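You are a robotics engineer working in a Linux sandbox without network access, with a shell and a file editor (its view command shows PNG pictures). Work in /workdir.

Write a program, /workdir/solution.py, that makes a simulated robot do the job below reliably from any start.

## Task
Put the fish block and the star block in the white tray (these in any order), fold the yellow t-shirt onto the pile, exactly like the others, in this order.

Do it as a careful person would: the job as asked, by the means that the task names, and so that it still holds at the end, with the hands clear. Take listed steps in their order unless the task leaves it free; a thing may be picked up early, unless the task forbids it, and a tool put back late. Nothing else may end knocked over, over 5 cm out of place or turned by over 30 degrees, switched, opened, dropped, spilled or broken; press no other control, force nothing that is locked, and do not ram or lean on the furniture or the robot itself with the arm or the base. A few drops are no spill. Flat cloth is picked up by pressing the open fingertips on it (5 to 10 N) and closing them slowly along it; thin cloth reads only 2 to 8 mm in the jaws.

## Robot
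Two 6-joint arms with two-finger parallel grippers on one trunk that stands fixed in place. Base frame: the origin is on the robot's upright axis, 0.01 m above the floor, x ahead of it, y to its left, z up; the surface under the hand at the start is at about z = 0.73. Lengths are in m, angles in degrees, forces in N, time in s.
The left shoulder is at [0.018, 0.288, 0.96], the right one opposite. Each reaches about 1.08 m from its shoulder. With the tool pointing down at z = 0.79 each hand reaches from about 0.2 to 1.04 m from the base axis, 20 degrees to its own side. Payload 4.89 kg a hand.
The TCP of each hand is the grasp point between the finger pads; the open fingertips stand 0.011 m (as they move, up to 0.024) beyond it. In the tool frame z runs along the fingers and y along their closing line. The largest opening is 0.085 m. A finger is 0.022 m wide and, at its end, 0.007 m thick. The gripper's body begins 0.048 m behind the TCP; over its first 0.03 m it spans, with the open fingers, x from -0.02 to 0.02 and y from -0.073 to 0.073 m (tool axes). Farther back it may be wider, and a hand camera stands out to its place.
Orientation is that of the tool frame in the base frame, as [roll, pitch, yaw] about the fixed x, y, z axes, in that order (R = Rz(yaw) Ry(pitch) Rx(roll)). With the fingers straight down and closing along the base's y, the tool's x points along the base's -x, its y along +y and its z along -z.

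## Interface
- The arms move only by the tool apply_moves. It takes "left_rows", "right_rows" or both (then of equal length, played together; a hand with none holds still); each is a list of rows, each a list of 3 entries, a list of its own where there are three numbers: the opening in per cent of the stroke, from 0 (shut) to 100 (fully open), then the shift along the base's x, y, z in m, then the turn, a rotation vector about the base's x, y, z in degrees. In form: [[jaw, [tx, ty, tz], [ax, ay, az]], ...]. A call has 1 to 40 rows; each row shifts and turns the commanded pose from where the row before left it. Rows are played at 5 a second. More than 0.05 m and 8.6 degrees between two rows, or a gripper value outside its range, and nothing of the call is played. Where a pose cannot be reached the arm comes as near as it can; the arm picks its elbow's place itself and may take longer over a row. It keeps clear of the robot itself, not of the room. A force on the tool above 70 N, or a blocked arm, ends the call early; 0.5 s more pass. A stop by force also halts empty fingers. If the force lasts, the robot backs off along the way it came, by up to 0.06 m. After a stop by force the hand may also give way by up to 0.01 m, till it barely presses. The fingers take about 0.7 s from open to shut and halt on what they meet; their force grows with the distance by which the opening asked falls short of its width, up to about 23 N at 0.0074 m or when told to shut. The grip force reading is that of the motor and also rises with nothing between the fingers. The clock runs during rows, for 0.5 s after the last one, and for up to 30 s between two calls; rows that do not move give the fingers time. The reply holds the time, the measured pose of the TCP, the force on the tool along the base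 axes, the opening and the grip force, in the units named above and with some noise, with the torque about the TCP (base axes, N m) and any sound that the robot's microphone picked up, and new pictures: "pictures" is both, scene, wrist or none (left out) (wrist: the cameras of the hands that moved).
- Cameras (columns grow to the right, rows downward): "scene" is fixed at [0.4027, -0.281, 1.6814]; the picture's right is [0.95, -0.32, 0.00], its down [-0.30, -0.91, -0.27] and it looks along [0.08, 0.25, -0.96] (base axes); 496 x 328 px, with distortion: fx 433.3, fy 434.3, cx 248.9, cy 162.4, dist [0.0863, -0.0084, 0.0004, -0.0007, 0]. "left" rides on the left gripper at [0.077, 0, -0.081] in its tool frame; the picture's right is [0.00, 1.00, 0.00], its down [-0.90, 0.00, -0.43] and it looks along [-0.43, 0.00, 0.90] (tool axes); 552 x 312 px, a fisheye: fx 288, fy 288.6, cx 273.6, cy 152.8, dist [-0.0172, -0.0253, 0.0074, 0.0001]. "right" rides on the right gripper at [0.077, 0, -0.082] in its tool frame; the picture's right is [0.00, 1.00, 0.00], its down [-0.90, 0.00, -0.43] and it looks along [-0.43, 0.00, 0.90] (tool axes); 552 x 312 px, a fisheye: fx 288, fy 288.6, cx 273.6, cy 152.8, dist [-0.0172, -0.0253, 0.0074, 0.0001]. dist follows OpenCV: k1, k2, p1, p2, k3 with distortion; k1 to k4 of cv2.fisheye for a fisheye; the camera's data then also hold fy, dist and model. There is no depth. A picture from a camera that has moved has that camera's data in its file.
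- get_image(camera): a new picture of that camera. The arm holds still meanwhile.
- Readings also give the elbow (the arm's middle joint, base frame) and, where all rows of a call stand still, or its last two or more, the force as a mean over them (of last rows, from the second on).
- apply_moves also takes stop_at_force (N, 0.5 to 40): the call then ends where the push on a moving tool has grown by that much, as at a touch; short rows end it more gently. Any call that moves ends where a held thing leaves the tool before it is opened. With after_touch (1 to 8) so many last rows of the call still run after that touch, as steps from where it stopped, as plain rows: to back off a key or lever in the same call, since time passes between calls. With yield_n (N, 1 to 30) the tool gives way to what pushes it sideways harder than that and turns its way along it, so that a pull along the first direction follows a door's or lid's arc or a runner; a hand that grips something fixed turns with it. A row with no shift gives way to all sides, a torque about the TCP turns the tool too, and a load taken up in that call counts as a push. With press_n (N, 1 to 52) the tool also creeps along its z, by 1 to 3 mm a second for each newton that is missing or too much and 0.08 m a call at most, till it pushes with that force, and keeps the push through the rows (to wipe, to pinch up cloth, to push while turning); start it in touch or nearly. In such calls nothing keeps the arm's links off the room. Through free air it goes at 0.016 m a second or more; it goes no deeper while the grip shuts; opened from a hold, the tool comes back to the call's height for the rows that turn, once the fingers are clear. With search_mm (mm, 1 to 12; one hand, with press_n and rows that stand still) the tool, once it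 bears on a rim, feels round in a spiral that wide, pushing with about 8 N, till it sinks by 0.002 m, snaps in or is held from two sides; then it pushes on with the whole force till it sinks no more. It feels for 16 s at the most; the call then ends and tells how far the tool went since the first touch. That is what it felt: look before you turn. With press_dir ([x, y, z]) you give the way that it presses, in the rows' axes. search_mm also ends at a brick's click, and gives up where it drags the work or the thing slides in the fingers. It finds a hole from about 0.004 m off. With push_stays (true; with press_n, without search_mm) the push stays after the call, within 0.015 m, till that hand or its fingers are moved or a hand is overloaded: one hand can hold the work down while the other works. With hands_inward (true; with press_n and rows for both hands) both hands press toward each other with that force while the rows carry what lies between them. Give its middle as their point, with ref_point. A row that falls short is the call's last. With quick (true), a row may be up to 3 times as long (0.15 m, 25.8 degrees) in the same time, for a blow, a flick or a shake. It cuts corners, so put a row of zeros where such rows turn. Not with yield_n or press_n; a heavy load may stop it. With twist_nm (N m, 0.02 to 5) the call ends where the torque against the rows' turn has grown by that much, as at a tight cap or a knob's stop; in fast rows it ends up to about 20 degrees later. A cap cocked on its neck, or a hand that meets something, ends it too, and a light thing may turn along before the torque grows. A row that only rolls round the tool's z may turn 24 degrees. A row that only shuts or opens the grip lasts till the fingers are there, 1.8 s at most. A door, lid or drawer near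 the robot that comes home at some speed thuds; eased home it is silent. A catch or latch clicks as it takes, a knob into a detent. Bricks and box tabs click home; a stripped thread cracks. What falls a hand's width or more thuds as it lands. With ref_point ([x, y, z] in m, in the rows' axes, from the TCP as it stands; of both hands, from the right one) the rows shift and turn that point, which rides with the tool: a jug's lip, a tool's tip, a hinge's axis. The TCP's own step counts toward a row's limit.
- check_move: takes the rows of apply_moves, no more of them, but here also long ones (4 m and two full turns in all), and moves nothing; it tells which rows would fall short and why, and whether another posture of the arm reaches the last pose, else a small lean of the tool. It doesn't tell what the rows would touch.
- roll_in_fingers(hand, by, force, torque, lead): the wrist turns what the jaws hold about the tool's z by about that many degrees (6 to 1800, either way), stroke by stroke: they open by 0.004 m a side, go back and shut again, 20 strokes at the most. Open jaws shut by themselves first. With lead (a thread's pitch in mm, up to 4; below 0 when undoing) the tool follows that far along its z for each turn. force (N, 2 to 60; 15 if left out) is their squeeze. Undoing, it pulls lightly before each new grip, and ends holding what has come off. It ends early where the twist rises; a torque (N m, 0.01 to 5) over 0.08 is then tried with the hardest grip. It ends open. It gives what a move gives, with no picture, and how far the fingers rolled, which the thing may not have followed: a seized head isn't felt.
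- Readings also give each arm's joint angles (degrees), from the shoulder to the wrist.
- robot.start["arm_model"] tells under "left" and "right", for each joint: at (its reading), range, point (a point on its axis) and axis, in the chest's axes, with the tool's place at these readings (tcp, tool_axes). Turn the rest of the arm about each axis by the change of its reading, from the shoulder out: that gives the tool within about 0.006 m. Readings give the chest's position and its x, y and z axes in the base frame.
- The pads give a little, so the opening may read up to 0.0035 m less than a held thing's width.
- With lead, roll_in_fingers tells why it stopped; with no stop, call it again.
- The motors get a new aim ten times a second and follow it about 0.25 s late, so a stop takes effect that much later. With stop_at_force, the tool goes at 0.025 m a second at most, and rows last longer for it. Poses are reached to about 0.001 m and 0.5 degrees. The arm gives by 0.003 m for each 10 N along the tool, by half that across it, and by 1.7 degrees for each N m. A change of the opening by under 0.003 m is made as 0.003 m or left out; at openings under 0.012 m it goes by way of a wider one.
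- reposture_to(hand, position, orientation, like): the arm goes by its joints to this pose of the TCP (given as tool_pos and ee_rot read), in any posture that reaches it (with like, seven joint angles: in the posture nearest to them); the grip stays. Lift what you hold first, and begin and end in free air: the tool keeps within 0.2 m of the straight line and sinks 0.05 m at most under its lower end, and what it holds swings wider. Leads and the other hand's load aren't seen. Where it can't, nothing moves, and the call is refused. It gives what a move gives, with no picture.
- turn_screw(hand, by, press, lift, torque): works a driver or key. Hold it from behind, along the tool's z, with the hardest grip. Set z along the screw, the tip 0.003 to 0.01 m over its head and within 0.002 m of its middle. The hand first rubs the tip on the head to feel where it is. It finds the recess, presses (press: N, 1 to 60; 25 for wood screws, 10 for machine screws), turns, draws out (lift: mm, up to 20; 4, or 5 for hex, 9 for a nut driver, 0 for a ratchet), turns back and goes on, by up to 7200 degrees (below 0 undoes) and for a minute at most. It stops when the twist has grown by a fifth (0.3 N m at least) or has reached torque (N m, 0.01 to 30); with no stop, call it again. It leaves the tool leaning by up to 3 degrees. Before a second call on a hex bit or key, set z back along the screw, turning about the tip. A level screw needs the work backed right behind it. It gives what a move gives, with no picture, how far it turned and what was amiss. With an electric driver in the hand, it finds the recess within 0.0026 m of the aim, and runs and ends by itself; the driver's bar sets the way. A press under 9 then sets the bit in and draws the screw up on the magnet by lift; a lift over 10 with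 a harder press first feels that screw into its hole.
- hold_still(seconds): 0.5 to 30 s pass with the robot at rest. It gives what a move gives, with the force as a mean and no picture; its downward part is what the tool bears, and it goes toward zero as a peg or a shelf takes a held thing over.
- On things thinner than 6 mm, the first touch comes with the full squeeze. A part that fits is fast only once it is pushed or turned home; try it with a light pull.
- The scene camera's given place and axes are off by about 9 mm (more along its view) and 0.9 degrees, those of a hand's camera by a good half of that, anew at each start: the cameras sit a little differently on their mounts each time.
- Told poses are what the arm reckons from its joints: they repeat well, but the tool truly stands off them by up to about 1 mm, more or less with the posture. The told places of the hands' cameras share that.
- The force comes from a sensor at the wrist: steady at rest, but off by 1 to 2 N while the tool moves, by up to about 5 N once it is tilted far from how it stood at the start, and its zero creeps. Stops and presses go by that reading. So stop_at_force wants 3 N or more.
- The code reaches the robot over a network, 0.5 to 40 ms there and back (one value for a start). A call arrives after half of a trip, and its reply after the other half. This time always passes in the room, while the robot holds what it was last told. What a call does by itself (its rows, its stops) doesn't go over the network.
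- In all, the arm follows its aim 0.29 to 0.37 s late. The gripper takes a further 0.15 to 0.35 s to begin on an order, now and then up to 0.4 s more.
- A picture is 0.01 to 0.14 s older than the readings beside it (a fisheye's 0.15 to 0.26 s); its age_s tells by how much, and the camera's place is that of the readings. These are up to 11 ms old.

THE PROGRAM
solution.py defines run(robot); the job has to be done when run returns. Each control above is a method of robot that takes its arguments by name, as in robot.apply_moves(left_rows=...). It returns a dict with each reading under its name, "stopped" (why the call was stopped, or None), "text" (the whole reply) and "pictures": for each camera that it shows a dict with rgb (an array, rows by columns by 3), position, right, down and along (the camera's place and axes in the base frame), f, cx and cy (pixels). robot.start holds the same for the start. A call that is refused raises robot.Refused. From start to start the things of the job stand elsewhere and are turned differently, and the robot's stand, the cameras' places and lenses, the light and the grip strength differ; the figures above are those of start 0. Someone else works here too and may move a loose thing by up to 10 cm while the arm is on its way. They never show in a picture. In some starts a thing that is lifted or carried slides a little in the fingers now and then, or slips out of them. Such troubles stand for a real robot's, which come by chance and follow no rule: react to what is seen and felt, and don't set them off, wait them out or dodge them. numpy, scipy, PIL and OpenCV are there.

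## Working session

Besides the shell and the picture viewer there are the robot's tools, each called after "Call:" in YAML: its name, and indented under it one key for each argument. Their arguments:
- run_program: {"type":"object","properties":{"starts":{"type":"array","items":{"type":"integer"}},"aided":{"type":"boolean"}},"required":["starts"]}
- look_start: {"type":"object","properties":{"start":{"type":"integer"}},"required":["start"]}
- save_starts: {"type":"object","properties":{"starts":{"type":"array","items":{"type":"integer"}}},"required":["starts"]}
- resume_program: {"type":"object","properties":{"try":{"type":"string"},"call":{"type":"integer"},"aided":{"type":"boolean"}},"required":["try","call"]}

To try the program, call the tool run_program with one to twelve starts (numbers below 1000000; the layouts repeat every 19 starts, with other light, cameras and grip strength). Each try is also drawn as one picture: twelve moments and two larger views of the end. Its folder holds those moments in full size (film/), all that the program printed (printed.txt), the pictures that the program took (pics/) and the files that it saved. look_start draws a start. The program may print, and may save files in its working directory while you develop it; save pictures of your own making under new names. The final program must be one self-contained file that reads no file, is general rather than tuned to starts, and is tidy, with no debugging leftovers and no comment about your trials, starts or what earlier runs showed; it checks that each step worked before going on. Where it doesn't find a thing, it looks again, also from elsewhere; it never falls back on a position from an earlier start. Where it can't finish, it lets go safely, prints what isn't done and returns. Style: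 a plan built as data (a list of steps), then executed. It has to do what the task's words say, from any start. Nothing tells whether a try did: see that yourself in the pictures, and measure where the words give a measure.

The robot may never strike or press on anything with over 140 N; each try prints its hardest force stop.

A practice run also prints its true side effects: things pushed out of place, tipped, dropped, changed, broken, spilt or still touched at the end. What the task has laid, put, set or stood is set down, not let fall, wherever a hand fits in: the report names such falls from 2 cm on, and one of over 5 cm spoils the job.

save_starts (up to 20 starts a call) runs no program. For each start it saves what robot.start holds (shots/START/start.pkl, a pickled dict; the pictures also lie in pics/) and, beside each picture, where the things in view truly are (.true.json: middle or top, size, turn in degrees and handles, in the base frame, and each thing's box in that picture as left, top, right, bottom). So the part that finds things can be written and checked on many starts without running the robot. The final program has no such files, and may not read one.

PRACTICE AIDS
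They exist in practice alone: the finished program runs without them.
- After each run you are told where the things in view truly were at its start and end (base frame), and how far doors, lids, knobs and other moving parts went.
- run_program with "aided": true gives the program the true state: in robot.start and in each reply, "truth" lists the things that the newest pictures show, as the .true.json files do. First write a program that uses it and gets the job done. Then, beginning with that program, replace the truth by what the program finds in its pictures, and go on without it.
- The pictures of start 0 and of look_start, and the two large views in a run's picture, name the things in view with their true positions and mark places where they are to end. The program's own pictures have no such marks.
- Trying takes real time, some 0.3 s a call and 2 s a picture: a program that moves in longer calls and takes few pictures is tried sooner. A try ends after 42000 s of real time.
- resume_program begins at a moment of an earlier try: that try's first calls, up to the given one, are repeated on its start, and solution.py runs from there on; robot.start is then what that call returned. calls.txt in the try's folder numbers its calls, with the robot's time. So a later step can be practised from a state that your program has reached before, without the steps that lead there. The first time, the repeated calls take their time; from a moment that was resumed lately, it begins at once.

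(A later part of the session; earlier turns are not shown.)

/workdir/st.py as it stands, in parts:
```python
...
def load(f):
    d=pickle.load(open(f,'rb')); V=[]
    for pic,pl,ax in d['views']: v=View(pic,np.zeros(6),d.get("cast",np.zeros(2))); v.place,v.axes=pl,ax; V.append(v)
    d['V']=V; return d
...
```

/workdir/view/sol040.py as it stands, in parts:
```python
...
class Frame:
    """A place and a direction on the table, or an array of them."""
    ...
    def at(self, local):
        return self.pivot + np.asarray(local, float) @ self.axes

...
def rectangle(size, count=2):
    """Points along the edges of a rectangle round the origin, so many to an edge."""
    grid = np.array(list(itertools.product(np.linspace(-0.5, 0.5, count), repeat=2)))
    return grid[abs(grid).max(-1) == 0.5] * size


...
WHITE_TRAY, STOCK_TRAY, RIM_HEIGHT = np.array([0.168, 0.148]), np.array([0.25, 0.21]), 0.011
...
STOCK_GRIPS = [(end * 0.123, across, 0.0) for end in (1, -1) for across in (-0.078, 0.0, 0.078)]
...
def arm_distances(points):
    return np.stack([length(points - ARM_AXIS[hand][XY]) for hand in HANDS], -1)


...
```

```bash
cd /workdir && sed -n 1010,1504p solution.py
```

```text
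def dock_of(work):
    """Where the pile will stand when a shirt that was spread in this frame is laid on it."""
    return Frame(work.at([CREASE - DOCK_BEHIND_CREASE, 0.0]), work.angle)


def near_side(work):
    """The side of the shirt, 1 for left or -1 for right, that lies nearer to the robot."""
    return 1 if work.local([0.0, 0.0])[1] > 0 else -1


def planned_shape(work, first, last, width):
    return work.at(rectangle([last - first, width], 40) + [(first + last) / 2, 0.0])


def effort(work, cuffs, z):
    """How awkward all the strokes are for a shirt that is spread in this frame and lies just as planned."""
    body, sleeves, strip, packet = [planned_shape(work, *each) for each in (
        (0.0, 0.37, 0.29), (0.05, 0.14, 0.35), (0.0, 0.37, 0.17), (CREASE, 0.37, 0.17))]
    flat, strip, packet = [Cloth(points, work.angle) for points in (np.r_[body, sleeves], strip, packet)]
    total = 0.0
    for stroke in (cross_fold(strip, z), carrying(packet, dock_of(work), z),
                   side_fold(flat, 1, FOLDED_WIDTH / 2, z), side_fold(flat, -1, FOLDED_WIDTH / 2, z),
                   shaking_out(work.at([[0.3, 0.13], [0.3, -0.13]]), work, z), spreading(cuffs, work, z)):
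        if total < IMPOSSIBLE:
            total += stroke.assigned(z)[0]
    return total


def likely_workplaces(table, stock):
    """Frames to spread the shirt in: on the table, off the pile, and in easy reach of both hands."""
    places = np.stack(np.meshgrid(np.arange(0.3, 1.0, 0.02), np.arange(-0.7, 0.7, 0.02)), -1).reshape(-1, 2)
    found = []
    for angle in np.arange(-180.0, 180.0, 7.5):
        works = Frame(places, np.full(len(places), angle))
        outline = works.at(WORK_OUTLINE)
        room = np.minimum(table.margin(outline), stock.frame.outside(stock.size, outline) - 0.02).min(-1)
        cost = 0.5 * np.maximum(0.045 - room, 0) + IMPOSSIBLE * (room < 0.015)
        for pair in map(works.at, WORK_HOLDS):
            strain = np.maximum(abs(arm_distances(pair) - 0.6) - 0.18, 0) ** 2
            cost += np.minimum(strain[:, 0, 0] + strain[:, 1, 1], strain[:, 0, 1] + strain[:, 1, 0])
            cost += IMPOSSIBLE * (pair[..., 0].min(-1) < 0.33)
        found.append((cost.min(), Frame(places[cost.argmin()], angle)))
    return [work for cost, work in sorted(found, key=lambda each: each[0])[:40] if cost < IMPOSSIBLE]


def parking(table, white, busy, obstacles):
    """The cost and the frame of the nearest place that keeps the white tray off the busy points."""
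    if white.frame.outside(white.size, busy).min() > 0.045:
        return 0.0, white.frame
    places = table.patch.points[::6, ::6].reshape(-1, 2)
    places = places[(table.margin(places) > 0.09) & (places[:, 0] > 0.3)]
    frames = Frame(places, np.full(len(places), white.frame.angle))
    room = np.minimum(frames.outside(white.size, np.r_[busy, obstacles]).min(-1),
                      table.margin(frames.at(rectangle(white.size))).min(-1) + 0.02)
    reach = arm_distances(frames.at(np.array(white.grips)[:, XY])).min((1, 2))
    costs = (length(places - white.frame.origin) + 15 * np.maximum(0.07 - room, 0) + 10 * np.maximum(reach - 0.85, 0)
             + IMPOSSIBLE * ((room < 0.03) | (reach > 0.99)))
    for k in costs.argsort()[:4]:
        place = Frame(places[k], white.frame.angle)
        for cost, _ in tray_ways(table, white, place, obstacles):
            return 0.3 + costs[k] + cost, place
    return IMPOSSIBLE, None


def arrangement(table, white, stock, heap, cuffs):
    """The frame to spread the shirt in, and the place for the white tray meanwhile."""
    efforts = [(effort(work, cuffs, table.z), work) for work in likely_workplaces(table, stock)]
    best = (IMPOSSIBLE, None, None)
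    for strain, work in sorted(efforts, key=lambda each: each[0])[:14]:
        if strain + 8 >= best[0]:
            break
        ways = tray_ways(table, stock, dock_of(work), planned_shape(work, CREASE, 0.37, 0.2)[::7])
        outline = work.at(WORK_OUTLINE)
        busy = [outline, (outline + outline.mean(0)) / 2]
        busy += [along_way(way).at(rectangle(stock.size, 3)).reshape(-1, 2) for _, way in ways[:1]]
        busy += [cuffs + 0.03 * unit(cuffs - cuffs[::-1])]
        cost, place = parking(table, white, np.concatenate(busy), np.r_[heap, stock.outline()])
        total = strain + 10 * (cost + (ways[0][0] if ways else 40.0))
        if total < best[0]:
            best = (total, work, place)
    if best[1] is None:
        raise Trouble("there is no room on the table where both hands can fold")
    return best[1:]


def reachable_cuffs(cuffs):
    """The cuffs' places; one that its hand cannot get at is drawn out toward that hand.

    The pull is short or long, since a middling one draws the other cuff under the heap.
    """
    distances = arm_distances(cuffs)
    hands = HANDS if distances.diagonal().max() < distances[::-1].diagonal().max() + 0.03 else HANDS[::-1]
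    inward = [ARM_AXIS[hand][XY] for hand in hands] - cuffs
    sleeves = bearing(cuffs - cuffs[::-1])
    ways = heading(sleeves + np.clip(wrap(bearing(inward) - sleeves), -45, 45))
    gains = np.maximum((ways * unit(inward)).sum(-1), 0.5)
    pulls = np.where(length(inward) > 1.035, (length(inward) - 1.02) / gains, 0.0)
    return cuffs + ways * np.where(pulls > 0.08, np.maximum(pulls, 0.18), pulls)[:, None]


# ---------------------------------------------------------------- the job

ANY_TWIST = np.arange(-150.0, 151.0, 30.0)
CALIBRATION_VIEWS = ((0.26, -10, -70), (0.4, -6, 0), (0.24, -10, 70), (0.33, -14, 140))
TRIES = 4


class Job:
    """What is known of the table and the things on it, and the skills that work on them."""

    def __init__(self, robot):
        self.robot = robot
        self.arms = Arms(robot)
        self.mounts = {hand: np.zeros(6) for hand in HANDS}
        self.casts = {hand: np.zeros(2) for hand in HANDS}
        self.glare = {hand: 0.0 for hand in HANDS}
        self.z = 0.74
        self.table = self.white = self.stock = self.work = self.cloth = self.pile = None
        self.heap_place = self.pile_place = None
        self.blocks = {}

    def out_of_way(self, hand, places):
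        """A pose for the other hand that leaves these places to this one."""
        out = np.clip((INWARD[hand] * np.array(places)[:, 1]).max() + 0.42, 0.4, 0.95)
        return {OTHER[hand]: self.arms.rest_pose(OTHER[hand], self.z + 0.2, out)}

    # ------------------------------------------------------------ looking

    def snap(self, hand):
        return View(self.robot.get_image(camera=hand)["pictures"][hand], self.mounts[hand], self.casts[hand])

    def look(self, place, height, aims, hand, twists):
        """Views of a place from above, with the other hand out of the way."""
        views = []
        for stand in viewing_poses(hand, self.arms.now[hand], np.r_[place, self.z], height, aims, twists)[1]:
            try:
                self.arms.go({hand: stand, **self.out_of_way(hand, [place, stand[XY]])}, self.z + 0.12, wait=2)
            except NoWay:
                return []
            views.append(self.snap(hand))
        return views

    def seek(self, what, finder, place, height, aims=(-10.0,), pale=False):
        """What the finder makes of views of a place; where it finds nothing, of other and higher ones.

        pale: the thing is lost in glare, so the less dazzled camera is preferred.
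        """
        def cost(hand):
            return (viewing_poses(hand, self.arms.now[hand], np.r_[place, self.z], height, aims, ANY_TWIST)[0]
                    + pale * 6 * max(0.0, self.glare[hand] - 0.15))

        best, other = sorted(HANDS, key=cost)
        for hand, higher, twists in ((best, 0.0, ANY_TWIST), (best, 0.06, (60.0, 90.0)),
                                     (other, 0.03, ANY_TWIST), (best, 0.12, (-60.0, -90.0))):
            views = self.look(place, height + higher, aims, hand, twists)
            found = finder(views) if views else None
            if found is not None:
                return found
        raise Trouble(f"{what} is not to be found")

    def overview(self, out=0.33):
        """Views of the whole table, which also tell each camera's colour cast."""
        pictures = {hand: [] for hand in HANDS}
        for x, tilt in ((0.5, -22.0), (0.62, 6.0), (0.74, 32.0)):
            self.arms.go({hand: pose((x, -out * INWARD[hand]), self.z + 0.55, (tilt, 0.0), jaw=100.0)
                          for hand in HANDS}, self.z + 0.15, wait=2)
            for hand in HANDS:
                pictures[hand].append(self.snap(hand).picture)
        self.casts = {hand: colour_cast(pictures[hand]) for hand in HANDS}
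        return [View(picture, self.mounts[hand], self.casts[hand]) for hand in HANDS for picture in pictures[hand]]

    def see_white_tray(self):
        """Find the white tray and the blocks in and round it; gives the names of those that are seen."""
        def finder(views):
            frame = find_tray(views, self.table, self.white.frame.origin, WHITE_TRAY, 0.12)
            return frame and (frame, {name: find_block(views, self.table, name, frame.origin) for name in self.blocks})

        frame, blocks = self.seek("the white tray", finder, self.white.frame.origin, 0.3, pale=True)
        self.white.frame = Frame(frame.origin, self.white.frame.angle + wrap(frame.angle - self.white.frame.angle, 180))
        seen = {name: block for name, block in blocks.items() if block}
        self.blocks.update(seen)
        self.white.grips = free_grips(self.white.frame, self.blocks.values())
        return list(seen)

    def see_block(self, name):
        for _ in range(2):
            near = self.blocks[name].origin
            try:
                self.blocks[name] = self.seek("it", lambda views: find_block(views, self.table, name, near), near, 0.24)
                return self.blocks[name]
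            except Trouble:
                self.blocks[name] = find_block(self.overview(), self.table, name) or self.blocks[name]
        raise Trouble(f"the {name} block is not to be found")

    def see_pile(self, near):
        return self.seek("the pile", lambda views: find_pile(views, self.table, near), near, 0.36, (0.0, -20.0))

    def see_stock_tray(self):
        last = self.stock.frame
        frame = self.seek("the pile's tray", lambda views: find_tray(views, self.table, last.origin, STOCK_TRAY, 0.1),
                          last.origin, 0.36, (0.0, -20.0))
        self.stock.frame = Frame(frame.origin, last.angle + wrap(frame.angle - last.angle, 180.0))

    def see_shirt(self, near, up, height, aims=(-10.0,)):
        return self.seek("the shirt", lambda views: find_cloth(views, near, self.z + up), near, height, aims)

    def see_flat(self, up, guides=(0.5, 0.5)):
        points = self.see_shirt(self.work.at([0.18, 0.0]), up, 0.46, (2.0, -22.0))
        self.cloth = Cloth(points, self.work.angle, guides)
        return self.cloth

    def see_packet(self, near):
        self.cloth = Cloth(self.see_shirt(near, 0.012, 0.38), self.cloth.frame.angle)
        return self.cloth

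    # ------------------------------------------------------------ getting to know the table

    def survey(self):
        views = []
        for out in (0.33, 0.18, 0.5):
            views += self.overview(out)
            self.table = Table(views, self.z)
            self.blocks = {name: find_block(views, self.table, name) for name in BLOCK_COLOURS}
            shirts = find_yellow_things(views, self.table)
            if shirts and all(self.blocks.values()):
                self.pile_place, self.heap_place = shirts
                return
        raise Trouble("the blocks and the shirts are not all to be seen")

    def feel_table(self):
        places = self.table.patch.points[::4, ::4].reshape(-1, 2)
        things = np.array([self.pile_place, self.heap_place] + [block.origin for block in self.blocks.values()])
        room = np.minimum(length(places[:, None] - things).min(-1) - 0.2, self.table.margin(places) - 0.04)
        spot = places[(np.minimum(room, 0.05) - 0.1 * abs(arm_distances(places).min(-1) - 0.55)
                       - (places[:, 0] < 0.35)).argmax()]
        hand = HANDS[arm_distances(spot).argmin()]
        self.arms.go({hand: pose(spot, self.z + 0.04, yaw=bearing(spot - ARM_AXIS[hand][XY]))}, self.z + 0.1, 0.15)
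        if self.arms.move([self.arms.here([hand], -0.08)], speed=0.02, stop_at_force=4):
            raise Trouble("the table is not to be felt")
        self.arms.move([{**self.arms.here([hand]), "rows": 6}], press_n=3)
        self.z = self.table.z = self.arms.now[hand][Z]

    def calibrate_cameras(self):
        for _ in range(3):
            places = {name: block.origin for name, block in self.blocks.items()}
            middle = np.mean(list(places.values()), 0)
            views = {hand: [view for height, aim, twist in CALIBRATION_VIEWS
                            for view in self.look(middle, height, [aim], hand, [twist * INWARD[hand]])]
                     for hand in HANDS}
            mounts, worst = calibrate(views, places, self.z)
            self.blocks = {name: find_block(views["right"], self.table, name, place) or self.blocks[name]
                           for name, place in places.items()}
            if worst < 4:
                self.mounts = mounts
                self.glare = {hand: np.mean([view.brightness > 254 for view in views[hand]]) for hand in HANDS}
                return
        raise Trouble("the cameras' views do not agree")

    def note_trays(self):
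        try:
            frame, _ = self.see_pile(self.pile_place)
        except Trouble:
            self.pile_place, self.heap_place = self.heap_place, self.pile_place
            frame, _ = self.see_pile(self.pile_place)
        self.stock = Tray(STOCK_TRAY, frame, frame, STOCK_GRIPS)
        near = self.blocks["boat"].origin
        frame = self.seek("the white tray", lambda views: find_tray(views, self.table, near, WHITE_TRAY, 0.1),
                          near, 0.36, pale=True)
        self.white = Tray(WHITE_TRAY, frame, frame, [])

    # ------------------------------------------------------------ blocks and trays

    def is_stowed(self, name, slack=0.02):
        """Whether the block lies inside the rim, and near a corner so that it leaves room."""
        block, tray = self.blocks[name], self.white.frame
        return (tray.outside(WHITE_TRAY, block.at(rectangle(BLOCK_SIDE))).max() < -0.001
                and length(tray.at(SLOTS) - block.origin).min() < slack)

    def stow(self, name):
        for _ in range(2 * TRIES):
            if name in self.see_white_tray() and self.is_stowed(name):
                return
            block = self.see_block(name)
            others = [other for other in self.blocks.values() if other is not block]
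            (hand, track), = stowing(block, self.white.frame, others, self.z).items()
            if self.grasp(hand, track, 78.0, BLOCK_SIDE):
                if self.arms.move(stations({hand: track[1:3]}), speed=0.15):
                    self.arms.move([{hand: track[3]}], stop_at_force=5)
                self.blocks[name] = Frame(self.arms.now[hand][XY], self.white.frame.angle)
                self.arms.let_go([hand], 66.0, 0.07)
        raise Trouble(f"the {name} block does not stay in the fingers or the tray")

    def grasp(self, hand, track, wide, thickness, aside=None):
        """Feel down round something this thick and shut the fingers; where that fails, draw back.

        aside: the fingers come down that far off and slide in, nudging back what hangs over the place.
        """
        arms, stand = self.arms, track[0]
        way = [altered(stand, 0.042), stand]
        if aside is not None:
            outside = stand + pose(aside, 0.0)
            way = [altered(outside, 0.042), altered(outside, 0.01), altered(stand, 0.01), stand]
        way = altered(way, jaw=wide)
        arms.go({hand: way[0], **self.out_of_way(hand, track)}, self.z + 0.11, 0.15)
        arms.move(stations({hand: way[1:]}), stop_at_force=5)
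        if arms.now[hand][Z] < stand[Z] + 0.003:
            arms.move([{hand: stand}, {"rows": 4}])
            if -0.004 < arms.width(hand) - thickness < 0.005 and arms.width(hand) > 0.0015:
                return True
        arms.let_go([hand], wide, 0.07)
        return False

    def slide(self, tray, see, goal, obstacles, tolerance):
        """Slide a tray to the goal by its rim; see() finds it anew; tolerance: in place and in angle."""
        missed = []
        for _ in range(2 * TRIES):
            see()
            off = length(tray.frame.origin - goal.origin), abs(wrap(tray.frame.angle - goal.angle))
            if np.less(off, tolerance).all():
                return
            (hand, track), = dragging(self.table, tray, goal, obstacles, missed).items()
            aside = 0.035 * unit(track[0, XY] - tray.frame.origin) if missed else None
            if self.grasp(hand, track, 21.0, 0.0045, aside):
                self.arms.move(stations({hand: track[1:]}), speed=0.14, spin=30.0)
                end = self.arms.now[hand]
                moved = Frame(end[XY], tray.frame.angle + end[YAW] - track[0, YAW])
                tray.frame = Frame(moved.at(-tray.frame.local(track[0, XY])), moved.angle)
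                self.arms.let_go([hand], 17.0, 0.08)
            else:
                missed.append(track[0, XY])
        raise Trouble("a tray does not go where it should")

    def make_room(self):
        points = self.see_shirt(self.heap_place, 0.01, 0.42)
        self.heap_place, heap = points.mean(0), hull(points)
        self.work, place = arrangement(self.table, self.white, self.stock, heap, reachable_cuffs(find_cuffs(points)))
        self.slide(self.white, self.see_white_tray, place, np.r_[heap, self.stock.outline()], (0.015, 10))

    def fetch_pile(self):
        dock = Frame(self.cloth.frame.at([-DOCK_BEHIND_CREASE, 0.0]), self.cloth.frame.angle)
        obstacles = np.r_[hull(self.cloth.points), self.white.outline()]
        self.slide(self.stock, self.see_stock_tray, dock, obstacles, (0.012, 4))

    def slide_home(self, tray, see, other):
        if tray and other and tray.frame is not tray.home:
            obstacles = other.outline() if self.cloth is None else np.r_[other.outline(), hull(self.cloth.points)]
            self.slide(tray, see, tray.home, obstacles, (0.02, 12))

    def return_pile(self):
        self.slide_home(self.stock, self.see_stock_tray, self.white)

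    def return_white_tray(self):
        self.slide_home(self.white, self.see_white_tray, self.stock)

    # ------------------------------------------------------------ the shirt

    def handle_cloth(self, stroke):
        """Pinch the cloth, lead it along the stroke and let go; tells whether it stayed in the fingers."""
        arms, tracks = self.arms, stroke.assigned(self.z)[1]
        if tracks is None:
            raise Trouble("the hands cannot get at the shirt")
        ready = {hand: altered(track[0], 0.005, stroke.jaw) for hand, track in tracks.items()}
        arms.go({**self.out_of_way(*next(iter(tracks.items()))), **ready}, self.z + 0.11, 0.12)
        arms.pinch(tracks)
        held = all(arms.width(hand) > 0.0012 for hand in tracks)
        if held:
            arms.follow(stations(tracks)[1:], stroke.speed)
        arms.let_go(tracks, 35.0, 0.05)
        return held

    def spread(self):
        points = self.see_shirt(self.heap_place, 0.01, 0.42)
        cuffs = find_cuffs(points)
        for _ in range(2 * TRIES):
            places, directions = reachable_cuffs(cuffs), bearing(cuffs - points.mean(0))
            far = length(places - cuffs).argmax()
            if length(places - cuffs)[far] > 0:
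                if not self.handle_cloth(drawing_out(cuffs[far], places[far], self.z)):
                    places = cuffs
            elif self.handle_cloth(spreading(cuffs, self.work, self.z)):
                cloth = self.see_flat(0.004)
                if cloth.shows_hem():
                    return
                points, cuffs = cloth.points, find_cuffs(cloth.points)
                continue
            points = self.see_shirt(places.mean(0), 0.01, 0.42, (2.0, -22.0))
            cuffs = find_cuffs(points, directions - directions[far] + bearing(places[far] - points.mean(0)))
        raise Trouble("the shirt does not open by its sleeves")

    def flatten(self):
        for _ in range(TRIES):
            corners = [self.cloth.far_corner(side) - [0.012, side * 0.012] for side in (1, -1)]
            self.handle_cloth(shaking_out(self.cloth.frame.at(corners), self.work, self.z))
            if self.see_flat(0.004).is_flat() and self.cloth.shows_sleeves():
                return
        if not self.cloth.is_flat():
            raise Trouble("the shirt does not come flat")

    def fold_side(self, first):
        """Fold about the shirt's middle; the second side makes up for half of what the first one missed."""
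        side = near_side(self.work) * (1 if first else -1)
        folded = (1.0, 0.0) if near_side(self.work) > 0 else (0.0, 1.0)
        for jaw in (36.0, 44.0, 52.0, 60.0):
            near, far = [side * self.cloth.body_edge(each) for each in (side, -side)]
            crease = near - (SHIRT_WIDTH - FOLDED_WIDTH) / 2
            crease = (near + far + FOLDED_WIDTH) / 2 if first else (crease + far + FOLDED_WIDTH) / 2
            held = self.handle_cloth(side_fold(self.cloth, side, crease, self.z, jaw))
            cloth = self.see_flat(0.006, folded if first == held else (0.5, 0.5))
            if held and abs(cloth.body_edge(1) - cloth.body_edge(-1) - (crease - far)) < 0.028:
                return
        raise Trouble("a side of the shirt does not fold in")

    def fold_across(self):
        for inset in (0.027, 0.03, 0.033, 0.036):
            if self.handle_cloth(cross_fold(self.cloth, self.z, inset)):
                if self.see_packet(self.cloth.frame.at([0.29, 0.0])).length < PILE[0] + 0.03:
                    return
            self.see_flat(0.006)
        raise Trouble("the shirt does not fold across")

    def stack(self):
        _, self.pile = self.see_pile(self.stock.frame.origin)
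        for _ in range(TRIES):
            if self.handle_cloth(carrying(self.cloth, self.pile, self.z)):
                self.cloth = None
                return
            self.see_packet(self.cloth.points.mean(0))
        raise Trouble("the folded shirt does not stay in the fingers")

    def check_stack(self):
        def finder(views):
            points, to_collar = find_cloth(views, middle, z), print_direction(views, middle, z)
            return None if points is None or to_collar is None else (self.pile.local(points), to_collar)

        middle, z = self.pile.origin, self.z + PILE_HEIGHT + 0.01
        outline, to_collar = self.seek("the front of the shirt", finder, middle, 0.4, (0.0, -20.0))
        edges = np.array([-outline.min(0), outline.max(0)]) - PILE / 2
        if max(abs(edges).max(), abs(edges.sum(0)).max()) > 0.025 or abs(wrap(to_collar - self.pile.angle)) > 20:
            raise Trouble("the shirt does not lie like the others")

    def check_blocks(self, *names):
        seen = self.see_white_tray()
        for name in names:
            if name not in seen or not self.is_stowed(name, np.inf):
                self.stow(name)

    def clear_hands(self):
        self.arms.go({hand: altered(self.arms.rest_pose(hand, self.z + 0.3, 0.42), jaw=100.0) for hand in HANDS},
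                     self.z + 0.15)


# ---------------------------------------------------------------- the plan

@dataclass
class Step:
    what: str
    skill: object
    arguments: tuple = ()
    always: bool = False


PLAN = [
    Step("look over the table", Job.survey),
    Step("feel the table's height", Job.feel_table),
    Step("calibrate the hand cameras", Job.calibrate_cameras),
    Step("note where the trays stand", Job.note_trays),
    Step("put the fish block in the white tray", Job.stow, ("fish",)),
    Step("put the star block in the white tray", Job.stow, ("star",)),
    Step("make room for folding", Job.make_room),
    Step("spread the shirt", Job.spread),
    Step("lay the shirt flat", Job.flatten),
    Step("fold the first side in", Job.fold_side, (True,)),
    Step("fold the second side in", Job.fold_side, (False,)),
    Step("fold the shirt across", Job.fold_across),
    Step("slide the pile near", Job.fetch_pile),
    Step("lay the shirt on the pile", Job.stack),
    Step("check that the shirt lies like the others", Job.check_stack),
    Step("slide the pile back", Job.return_pile, always=True),
    Step("slide the white tray back", Job.return_white_tray, always=True),
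    Step("check that the blocks are still in the tray", Job.check_blocks, ("fish", "star")),
    Step("take the hands away", Job.clear_hands, always=True),
]


def run(robot):
    job, going = Job(robot), True
    for step in PLAN:
        if not (going or step.always):
            print(f"Not done: {step.what}.")
            continue
        try:
            step.skill(job, *step.arguments)
        except (Trouble, robot.Refused) as trouble:
            print(f"Not done: {step.what}: {trouble}.")
            going = False
```

```bash
cd /workdir && ls runs | grep '^040' && for d in runs/040_*; do echo "$d $(wc -l < $d/calls.txt) printed: $(cat $d/printed.txt | tr '\n' ' ' | cut -c1-200)"; done; ls runs/040_start1013; sed -n 1,200p runs/040_start1012/calls.txt | cut -c1-170
```

```text
040_start1012
040_start1013
040_start1014
040_start1015
040_start1016
040_start1017
040_start1018
040_start1019
040_start1020
040_start1021
040_start1022
040_start1023
runs/040_start1012 159 printed: 
runs/040_start1013 167 printed: 
runs/040_start1014 159 printed: 
runs/040_start1015 159 printed: 
runs/040_start1016 166 printed: 
runs/040_start1017 168 printed: 
runs/040_start1018 160 printed: 
runs/040_start1019 159 printed: 
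runs/040_start1020 176 printed: 
runs/040_start1021 159 printed: 
runs/040_start1022 167 printed: 
runs/040_start1023 159 printed: 
calls.txt
film
film.png
pics
printed.txt
solution.py
1 2.1 s apply_moves
2 2.1 s get_image
3 2.2 s get_image
4 3.9 s apply_moves
5 4.0 s get_image
6 4.0 s get_image
7 5.7 s apply_moves
8 5.8 s get_image
9 5.8 s get_image
10 9.2 s apply_moves
11 11.8 s apply_moves
12 13.7 s apply_moves
13 16.4 s apply_moves
14 16.5 s get_image
15 18.8 s apply_moves
16 18.8 s get_image
17 21.1 s apply_moves
18 21.2 s get_image
19 23.5 s apply_moves
20 23.5 s get_image
21 26.8 s apply_moves
22 26.9 s get_image
23 29.2 s apply_moves
24 29.2 s get_image
25 31.5 s apply_moves
26 31.6 s get_image
27 33.9 s apply_moves
28 33.9 s get_image
29 38.0 s apply_moves
30 38.0 s get_image
31 39.7 s apply_moves
32 39.8 s get_image
33 43.0 s apply_moves
34 43.0 s get_image
35 45.6 s apply_moves
36 45.6 s get_image
37 47.6 s apply_moves
38 47.6 s get_image
39 49.6 s apply_moves
40 52.0 s apply_moves
41 53.6 s apply_moves
42 55.5 s apply_moves
43 57.5 s apply_moves
44 59.3 s apply_moves
45 61.2 s apply_moves
46 61.3 s get_image
47 63.0 s apply_moves
48 63.0 s get_image
49 65.0 s apply_moves
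50 65.0 s get_image
51 67.6 s apply_moves
52 70.0 s apply_moves
53 71.6 s apply_moves
54 73.5 s apply_moves
55 75.5 s apply_moves
56 77.3 s apply_moves
57 80.0 s apply_moves
58 80.1 s get_image
59 82.4 s apply_moves
60 82.4 s get_image
61 99.2 s apply_moves
62 99.2 s get_image
63 101.9 s apply_moves
64 104.3 s apply_moves
65 106.6 s apply_moves
66 112.2 s apply_moves
67 114.7 s apply_moves
68 117.2 s apply_moves
69 117.2 s get_image
70 119.8 s apply_moves
71 119.9 s get_image
72 123.0 s apply_moves
73 126.8 s apply_moves
74 133.3 s apply_moves
75 135.6 s apply_moves
76 138.1 s apply_moves
77 138.1 s get_image
78 139.8 s apply_moves
79 139.9 s get_image
80 142.5 s apply_moves
81 148.9 s apply_moves
82 155.4 s apply_moves
83 157.9 s apply_moves
84 160.2 s apply_moves
85 160.2 s get_image
86 161.9 s apply_moves
87 162.0 s get_image
88 164.6 s apply_moves
89 166.8 s apply_moves
90 170.1 s apply_moves
91 172.0 s apply_moves
92 174.6 s apply_moves
93 174.6 s get_image
94 176.3 s apply_moves
95 176.3 s get_image
96 179.6 s apply_moves
97 181.9 s apply_moves
98 184.9 s apply_moves
99 186.8 s apply_moves
100 189.5 s apply_moves
101 189.6 s get_image
102 191.3 s apply_moves
103 191.3 s get_image
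104 194.3 s apply_moves
105 197.3 s apply_moves
106 200.8 s apply_moves
107 202.7 s apply_moves
108 205.6 s apply_moves
109 205.7 s get_image
110 208.8 s apply_moves
111 208.8 s get_image
112 210.6 s apply_moves
113 210.6 s get_image
114 213.7 s apply_moves
115 216.2 s apply_moves
116 217.9 s apply_moves
117 225.8 s apply_moves
118 228.1 s apply_moves
119 230.2 s apply_moves
120 230.2 s get_image
121 231.7 s apply_moves
122 231.8 s get_image
123 233.7 s apply_moves
124 233.7 s get_image
125 235.2 s apply_moves
126 235.3 s get_image
127 239.0 s apply_moves
128 241.5 s apply_moves
129 246.8 s apply_moves
130 248.7 s apply_moves
131 251.2 s apply_moves
132 251.2 s get_image
133 252.7 s apply_moves
134 252.8 s get_image
135 254.5 s apply_moves
136 254.6 s get_image
137 256.1 s apply_moves
138 256.1 s get_image
139 259.6 s apply_moves
140 262.1 s apply_moves
141 263.8 s apply_moves
142 271.4 s apply_moves
143 273.7 s apply_moves
144 276.8 s apply_moves
145 276.8 s get_image
146 279.5 s apply_moves
147 279.5 s get_image
148 282.6 s apply_moves
149 282.7 s get_image
150 285.4 s apply_moves
151 287.7 s apply_moves
152 290.0 s apply_moves
153 296.7 s apply_moves
154 299.0 s apply_moves
155 301.3 s apply_moves
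156 301.3 s get_image
157 303.1 s apply_moves
158 303.1 s get_image
159 305.3 s apply_moves
```

```bash
cd /workdir && cat worlds.py | head -60; cat t4.py; cat chk.py; cat lib.py; ls
```

```text
from lib import *
import os
L={}
def fr(t,off=0): return Frame(np.array(t.get('centre',t.get('top'))[:2]),t['yaw']+off)
for l in range(19):
    if l+19 in DS: d=D(l+19); T=d['truth']; P=[p for h,p in d['survey']]
    else: p,T=survey(l); d={}; P=list(p.values()); T=T if isinstance(T,dict) else {t['name']:t for t in T}
    z=T['fish block']['foot_top_z'][0]; V=[View(p,np.zeros(6)) for p in P]; tb=Table(V,z); W=fr(T['white tray'])
    t=T['yellow t-shirt']; c=np.array(t['centre'][:2]); k=np.argsort(c@tb.normals.T-tb.offsets)[:2]; o=np.linalg.solve(tb.normals[k],tb.offsets[k])
    ang=min(bearing(tb.normals[k]),key=lambda a:abs(wrap(a-W.angle-180))); TF=Frame(o,ang)
    if 'pt' in d: S=fr([t for t in d['pt'] if t['name']=='stock tray'][0],90)
    else:
        for v in V: v.fingers[:]=0
        pp=tb.patch; m=np.any([pp.coloured([v],'yellow',z+.04) for v in V],0)&(length(pp.points-TF.at([.75,.38]))<.3); g=pp.points[m].mean(0); tb.offsets-=.5; S=find_tray(V,tb,g,STOCK_TRAY,.06) or Frame(g,ang-90+wrap(enclosing_box(pp.points[m])[0].angle-ang,90)); S.angle=ang-90+wrap(S.angle-ang+90,180)
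    th=dict(table=TF,stock=S,heap=Frame(c,bearing(np.array(t['neck'][:2])-c)),white=W,**{n:fr(T[n+' block']) for n in BLOCK_COLOURS})
    L[l]={n:(W.local(F.origin),F.angle-W.angle) for n,F in th.items()}
out={}; seen=[]
st={i:fr(truth(i)['white tray']) for i in sorted(map(int,os.listdir('shots')))}; st.update({i:fr(D(i)['truth']['white tray']) for i in DS})
for i,W in st.items():
    if any(j%19==i%19 and length(X.origin-W.origin)<.01 for j,X in seen): continue
    seen.append((i,W)); out[i]=w={n:(W.at(p),wrap(W.angle+a)) for n,(p,a) in L[i%19].items()}
    S=Frame(*w['stock']); TF=Frame(*w['table']); H=Frame(*w['heap']); sp=S.at([[a*.123,b*.075] for a in(1,-1) for b in(1,-1)])
    print(i,'table',(100*TF.origin).round(),round(TF.angle),'stock uv',(100*TF.local(S.origin)).round(),'collar',round(S.angle),'rim reach %.2f'%min(length(sp-ARM_AXIS[h][XY]).min() for h in HANDS),'A l/r',*['%.2f'%length(H.at([.01,.105])-ARM_AXIS[h][XY]) for h in HANDS],'B l/r',*['%.2f'%length(H.at([.035,-.087])-ARM_AXIS[h][XY]) for h in HANDS],'Bx %.2f'%H.at([.035,-.087])[0])
pickle.dump(out,open('worlds.pkl','wb'))
from lib import *
from multiprocessing import Pool
import sys
W=pickle.load(open('worlds.pkl','rb'))
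def world(i,z=.74):
    w={n:Frame(*v) for n,v in W[i].items()}; tb=Table.__new__(Table); tb.z=z; T=w['table']
    tb.patch=Patch(Frame(np.array([0.7, 0.0]), 0.0), 1.25, 0.005); tb.normals=heading(T.angle+np.arange(4)*90.); tb.offsets=tb.normals@T.origin-[0,0,1.2,.81]
    return w,tb
def px(p): return np.int32(np.round(np.stack([(1.0-p[...,1])/.0065,(1.5-p[...,0])/.0065],-1)))
def one(i):
    w,tb=world(i); t0=time.time(); im=np.full((215,307,3),255,'u1'); poly=lambda P,c:cv2.polylines(im,[cv2.convexHull(px(P))],True,c)
    poly(w['table'].at(rectangle([1.2,.81])+[.6,.405]),(0,0,0)); cv2.putText(im,str(i),(3,15),0,.6,(255,0,0),2); o=[i]
    white=Tray(WHITE_TRAY,w['white'],w['white'],[]); stock=Tray(STOCK_TRAY,w['stock'],w['stock'],STOCK_GRIPS); B={n:w[n] for n in BLOCK_COLOURS}
    heap=w['heap'].at(heading(np.arange(0,360,10))*HEAP_RADII[:,None]); cuffs=reachable_cuffs(w['heap'].at(HEAP_CUFFS))
    for P in(heap,white.outline(),stock.outline()): poly(P,(120,120,120))
    try:
        for n in('fish','star'):
            (h,t),=stowing(B[n],white.frame,[B[m] for m in B if m!=n],tb.z).items(); B[n]=Frame(t[-1,XY],white.frame.angle)
        white.grips=free_grips(white.frame,B.values())
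        wp,park=arrangement(tb,white,stock,heap,cuffs); work=wp; o+=[(100*work.origin).round(),work.angle,'effort %.0f'%effort(wp,cuffs,tb.z),'%.0fs'%(time.time()-t0)]
        poly(wp.at(WORK_OUTLINE),(220,180,0)); poly(park.at(rectangle(WHITE_TRAY)),(0,0,255))
        def dr(tr,goal,obs,c):
            for k in range(5):
                if length(tr.frame.origin-goal.origin)<.003 and abs(wrap(tr.frame.angle-goal.angle))<1: break
                (h,t),=dragging(tb,tr,goal,obs).items(); g=tr.frame.local(t[0,XY]); a=tr.frame.angle+t[-1,YAW]-t[0,YAW]; tr.frame=Frame(Frame(t[-1,XY],a).at(-g),a)
                cv2.polylines(im,[px(t)],False,c); o.append('%s%.0f/%.0f'%(h[0],length(t[0,TILT]),t[-1,YAW]-t[0,YAW]))
            o.append('|')
        dr(white,park,np.r_[heap,stock.outline()],(0,0,255)); dock=dock_of(wp); poly(dock.at(rectangle(STOCK_TRAY)),(255,0,0))
        dr(stock,dock,np.r_[white.outline(),work.at(rectangle([.195,.176],5)+[.28,0])],(255,0,0)); dr(stock,stock.home,white.outline(),(0,180,0)); dr(white,white.home,stock.outline(),(0,200,200))
    except Trouble as e: o.append(str(e))
    return im,o
if __name__=='__main__':
    R=Pool(2).map(one,[int(a) for a in sys.argv[1:]] or list(W),1)
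    for im,o in R: print(*o)
    show([r[0] for r in R],5)
# chk.py RUN [starts]: rebuild state from a run's pictures; measure the stacked shirt; picture of the final pile
from lib import *
import sys,os
from multiprocessing import Pool
def aim(v,z,below=0): r=v.axes[:,2]; return (v.place+r*(z-v.place[2])/r[2])[:2]
def state(d):
    P=[(f[:-4].split('_')[-1],loadpic(f)) for f in sorted(glob.glob(d+'/pics/*.png')) if 'scene' not in f and '/000_' not in f]
    z=np.median([P[6+k][1]['position'][2]-h for k,h in enumerate((.26,.4,.24,.33)*2)])
    casts={h:colour_cast([p for k,p in P[:6] if k==h]) for h in HANDS}; V=lambda k,m=None:View(P[k][1],m[P[k][0]] if m else np.zeros(6),casts[P[k][0]])
    tb=Table([V(k) for k in range(6)],z); vs={h:[V(k) for k in range(6,14) if P[k][0]==h] for h in HANDS}; mid=aim(vs['left'][1],z)
    B={n:find_block(vs['right'],tb,n,mid) for n in BLOCK_COLOURS}; m,w=calibrate(vs,{n:b.origin for n,b in B.items() if b},z)
    H=np.array([p['position'][2]-z for _,p in P]); ks=[k for k in range(25,len(P)-1) if abs(H[k:k+2]-.4).max()<.006]
    if not ks: return None
    k=ks[0]; b=[V(k-2,m),V(k-1,m)]; tray,pile=find_pile(b,tb,aim(b[0],z)); a=[V(k,m),V(k+1,m)]
    e=[j for j in range(k,len(P)-1) if abs(H[j:j+2]-.36).max()<.006][-1]
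    return dict(z=z,table=tb,mounts=m,casts=casts,tray=tray,pile=pile,before=b,after=a,end=[V(e,m),V(e+1,m)],worst=w)
def top(views,F,z,half=.15):
    p=Patch(F,half,.001); im=np.dstack([p.seen(views[:1],lambda v:v.picture['rgb'][...,c].astype('f4'),z) for c in range(3)]); return np.ascontiguousarray(np.nan_to_num(im).astype('u1'))
def one(d):
    s=state(d); n=d.split('start')[-1]
    if not s: return n+' no stack',[]
    z=s['z']+PILE_HEIGHT+.01; o=s['pile'].local(find_cloth(s['after'],s['pile'].origin,z)); e=1000*(np.r_[-o.min(0),o.max(0)]-np.r_[PILE,PILE]/2)
    if not find_tray(s['end'],s['table'],aim(s['end'][0],s['z']),STOCK_TRAY,.1): s['end']=s['after']; n+='!'
    t=find_tray(s['end'],s['table'],aim(s['end'][0],s['z']),STOCK_TRAY,.1); pd=print_direction(s['end'],t.origin,z); t=Frame(t.origin,pd+wrap(t.angle-pd,180))
    F=Frame(t.at(s['tray'].local(s['pile'].origin)),t.angle); o2=F.local(find_cloth(s['end'],F.origin,z)); e2=1000*(np.r_[-o2.min(0),o2.max(0)]-np.r_[PILE,PILE]/2)
    ims=[top(s['after'],s['pile'],z),top(s['end'],F,z)]
    for im in ims: cv2.rectangle(im,(60,50),(240,250),(255,0,255),1); cv2.putText(im,n,(3,14),0,.5,(255,0,255),1)
    return f"{n} rear,side,front,side {e.round()} size {(1000*np.ptp(o,axis=0)).round()} | at home {e2.round()}",ims
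if __name__=='__main__':
    A=[a for a in sys.argv[2:] if a!='-e']
    ds=[f'runs/{sys.argv[1]}_start{s}' for s in A] or sorted(glob.glob(f'runs/{sys.argv[1]}_*'))
    R=Pool(2).map(one,ds,1)
    for t,_ in R: print(t)
    show([r[1]['-e' in sys.argv] for r in R if r[1]],6)
from cam import *
import time
for f in ('a_arm','b_see','c_plan'): exec(open(f'/workdir/src/{f}.py').read())
np.set_printoptions(precision=1,suppress=True,linewidth=220)
def err(F,t,per):
    if F is None: return 'None'
    p=np.array(t.get('centre',t.get('top'))[:2]); return '%4.1f/%4.1f'%(1000*length(F.origin-p),wrap(F.angle-t['yaw'],per))
__pycache__
base.py
cal.pkl
cam.py
chk.py
cr.py
e.py
ed.py
fake.py
fin.py
final.sh
fit.py
kin.py
lg.sh
lib.py
maps.py
mk.sh
mo.py
mont.py
ov.py
pics
rs.sh
runs
shots
solution.py
src
st.py
start0
t1.py
t10.py
t11.py
t12.py
t13.py
t14.py
t15.py
t16.py
t17.py
t18.py
t19.py
t2.py
t20.py
t21.py
t22.py
t23.py
t3.py
t4.py
t5.py
t6.py
t7.py
t8.py
t9.py
tints.npy
tr.py
tr2.py
view
worlds.pkl
worlds.py
```

```bash
cd /workdir && cat > sig.py <<'E'
# sig.py RUN: compact signature of a final-build run: moves between pictures, camera height (cm) of each picture
from lib import *
import sys,json
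for d in sorted(glob.glob(f'runs/{sys.argv[1]}_*')):
    F=[f for f in sorted(glob.glob(d+'/pics/*.json')) if 'scene' not in f and '/000_' not in f and 'true' not in f]
    Hs=[json.load(open(f))['position'][2] for f in F]; z=np.median([Hs[6+k]-h for k,h in enumerate((.26,.4,.24,.33)*2)])
    o=[];n=0;k=0
    for l in open(d+'/calls.txt'):
        if 'get_image' in l:
            if k>=16: o.append(('[%d]'%n if n>1 else '')+'%d'%round(100*(Hs[k]-z)))
            k+=1;n=0
        else: n+=1
    print(d[-4:],' '.join(o),l.split()[1])
E
OMP_NUM_THREADS=1 python sig.py 040
```

```text
1012 36 30 24 [7]30 30 24 [7]30 42 30 [6]30 42 [5]46 46 [5]46 46 [5]46 46 [5]46 46 [5]38 36 36 [6]36 36 36 36 [5]40 40 36 36 [6]36 36 30 [6]30 30 305.3
1013 36 30 24 [7]30 30 24 [7]30 42 30 [6]30 42 [5]42 42 [5]46 46 [5]46 46 [5]46 46 [5]46 46 [5]38 36 36 [6]36 36 36 36 [5]40 40 36 36 [6]36 36 30 [6]30 30 307.3
1014 36 30 24 [7]30 30 24 [7]30 42 30 [6]30 42 [5]46 46 [5]46 46 [5]46 46 [5]46 46 [5]38 36 36 [6]36 36 36 36 [5]40 40 36 36 [6]36 36 30 [6]30 30 290.4
1015 36 30 24 [7]30 30 24 [7]30 42 30 [6]30 42 [5]46 46 [5]46 46 [5]46 46 [5]46 46 [5]38 36 36 [6]36 36 36 36 [5]40 40 36 36 [6]36 36 30 [6]30 30 291.9
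1016 36 30 24 [7]30 30 24 [7]30 42 30 [6]30 42 [5]46 46 [5]46 46 [5]46 46 [5]46 46 [5]38 36 36 [6]36 36 36 36 [5]39 40 36 36 [6]36 36 30 [6]30 [6]30 30 310.4
1017 36 30 24 [7]30 30 24 [7]30 42 30 [6]30 42 [5]42 42 [5]46 46 [5]46 46 [5]46 46 [5]46 46 [5]38 36 36 [6]36 36 36 36 [5]40 40 36 36 [6]36 36 30 [7]30 30 326.7
1018 36 30 24 [7]30 30 24 [7]30 42 30 [6]30 42 [5]46 46 [5]46 46 [6]46 46 [5]46 46 [5]38 36 36 [6]36 36 36 36 [5]40 40 36 36 [6]36 36 30 [6]30 30 297.4
1019 36 30 24 [7]30 30 24 [7]30 42 30 [6]30 42 [5]46 46 [5]46 46 [5]46 46 [5]46 46 [5]38 36 36 [6]36 36 36 36 [5]40 40 36 36 [6]36 36 30 [6]30 30 300.2
1020 36 30 24 [7]30 30 24 [6]30 24 [5]30 24 [7]30 42 30 [6]30 42 [5]46 46 [5]46 46 [5]46 46 [5]46 46 [5]38 36 36 [6]36 36 36 36 [5]40 40 36 36 [6]36 36 30 [6]30 30 318.5
1021 36 30 24 [7]30 30 24 [7]30 42 30 [6]30 42 [5]46 46 [5]46 46 [5]46 46 [5]46 46 [5]38 36 36 [6]36 36 36 36 [5]40 40 36 36 [6]36 36 30 [6]30 30 289.2
1022 36 30 24 [5]30 24 [7]30 30 24 [7]30 42 30 [6]30 42 [5]46 46 [5]46 46 [5]46 46 [5]46 46 [5]38 36 36 [6]36 36 36 36 [5]40 40 36 36 [6]36 36 30 [6]30 30 298.4
1023 36 30 24 [7]30 30 24 [7]30 42 30 [6]30 42 [5]46 46 [5]46 46 [5]46 46 [5]46 46 [5]38 36 36 [6]36 36 36 36 [5]40 40 36 36 [6]36 36 30 [6]30 30 300.9
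```

```bash
cd /workdir && cat > t24.py <<'E'
from lib import *
W=pickle.load(open('worlds.pkl','rb'))
for i in W:
    S=Frame(*W[i]['stock']); H=Frame(*W[i]['heap']); T=Frame(*W[i]['table']); Wh=Frame(*W[i]['white'])
    o=S.at(rectangle(STOCK_TRAY,21)); g=S.at(np.array(STOCK_GRIPS)[:,:2])
    print(i,i%19,'nearest rim %.3f grip %.3f centre %.3f'%(arm_distances(o).min(),arm_distances(g).min(),arm_distances(S.origin).min()),'stock',(100*S.origin).round(),round(S.angle),'heap',(100*H.origin).round(),'table',(100*T.origin).round(),round(T.angle))
E
python t24.py; ls shots | wc -l
```

```text
0 0 nearest rim 0.814 grip 0.826 centre 0.970 stock [103. -51.] -161 heap [ 46. -28.] table [ 24. -20.] -49
1 1 nearest rim 0.860 grip 0.874 centre 1.019 stock [108.  49.] -24 heap [ 82. -16.] table [ 77. -33.] 38
2 2 nearest rim 1.039 grip 1.060 centre 1.201 stock [119.  -2.] -114 heap [51. -3.] table [33. -6.] -31
3 3 nearest rim 1.080 grip 1.107 centre 1.192 stock [123. -64.] -107 heap [ 60. -83.] table [ 46. -95.] -7
4 4 nearest rim 0.843 grip 0.852 centre 0.991 stock [105.  52.] -11 heap [ 88. -16.] table [ 92. -32.] 58
5 5 nearest rim 0.850 grip 0.874 centre 1.009 stock [101.   9.] -71 heap [ 47. -17.] table [ 28. -28.] 0
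6 6 nearest rim 0.903 grip 0.929 centre 1.050 stock [109. -23.] -53 heap [ 53. -56.] table [ 38. -68.] 2
7 7 nearest rim 0.848 grip 0.874 centre 0.998 stock [103. -63.] -130 heap [ 47. -28.] table [ 26. -21.] -48
8 8 nearest rim 0.783 grip 0.804 centre 0.946 stock [100.  34.] -48 heap [ 74. -29.] table [ 70. -44.] 38
9 9 nearest rim 0.865 grip 0.877 centre 1.020 stock [108.  43.] -23 heap [ 86. -16.] table [ 83. -33.] 43
10 10 nearest rim 0.890 grip 0.907 centre 1.052 stock [111.  34.] -38 heap [ 84. -33.] table [ 86. -49.] 50
11 11 nearest rim 0.804 grip 0.813 centre 0.954 stock [ 97. -69.] -178 heap [ 51. -30.] table [ 28. -17.] -56
12 12 nearest rim 0.846 grip 0.866 centre 1.009 stock [106.  33.] -48 heap [ 71. -27.] table [ 70. -42.] 38
13 13 nearest rim 0.768 grip 0.783 centre 0.929 stock [ 99. -42.] -148 heap [ 42. -14.] table [ 20. -13.] -42
14 14 nearest rim 0.796 grip 0.812 centre 0.958 stock [101. -52.] -152 heap [ 49. -22.] table [ 27. -11.] -55
15 15 nearest rim 0.911 grip 0.935 centre 1.069 stock [111. -22.] -116 heap [45.  5.] table [27.  2.] -38
16 16 nearest rim 0.797 grip 0.820 centre 0.958 stock [101. -53.] -137 heap [ 45. -24.] table [ 22. -16.] -47
17 17 nearest rim 0.905 grip 0.932 centre 1.042 stock [110.  41.] -71 heap [ 85. -15.] table [ 78. -37.] 39
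18 18 nearest rim 0.786 grip 0.813 centre 0.917 stock [ 97. -55.] -115 heap [ 45. -24.] table [ 21. -17.] -47
40 2 nearest rim 0.666 grip 0.683 centre 0.828 stock [87. 57.] -24 heap [ 88. -11.] table [ 91. -29.] 59
48 10 nearest rim 1.170 grip 1.197 centre 1.296 stock [135.  29.] -83 heap [69.  0.] table [ 59. -12.] 5
64 7 nearest rim 1.005 grip 1.032 centre 1.128 stock [118.  28.] -86 heap [53. 14.] table [33.  3.] -3
72 15 nearest rim 0.854 grip 0.879 centre 1.008 stock [104.  19.] -71 heap [39. -9.] table [ 28. -23.] 7
22 3 nearest rim 0.817 grip 0.843 centre 0.955 stock [101. -36.] -107 heap [ 38. -55.] table [ 24. -67.] -7
29 10 nearest rim 1.147 grip 1.173 centre 1.285 stock [131.  13.] -83 heap [ 65. -15.] table [ 55. -28.] 5
139
```

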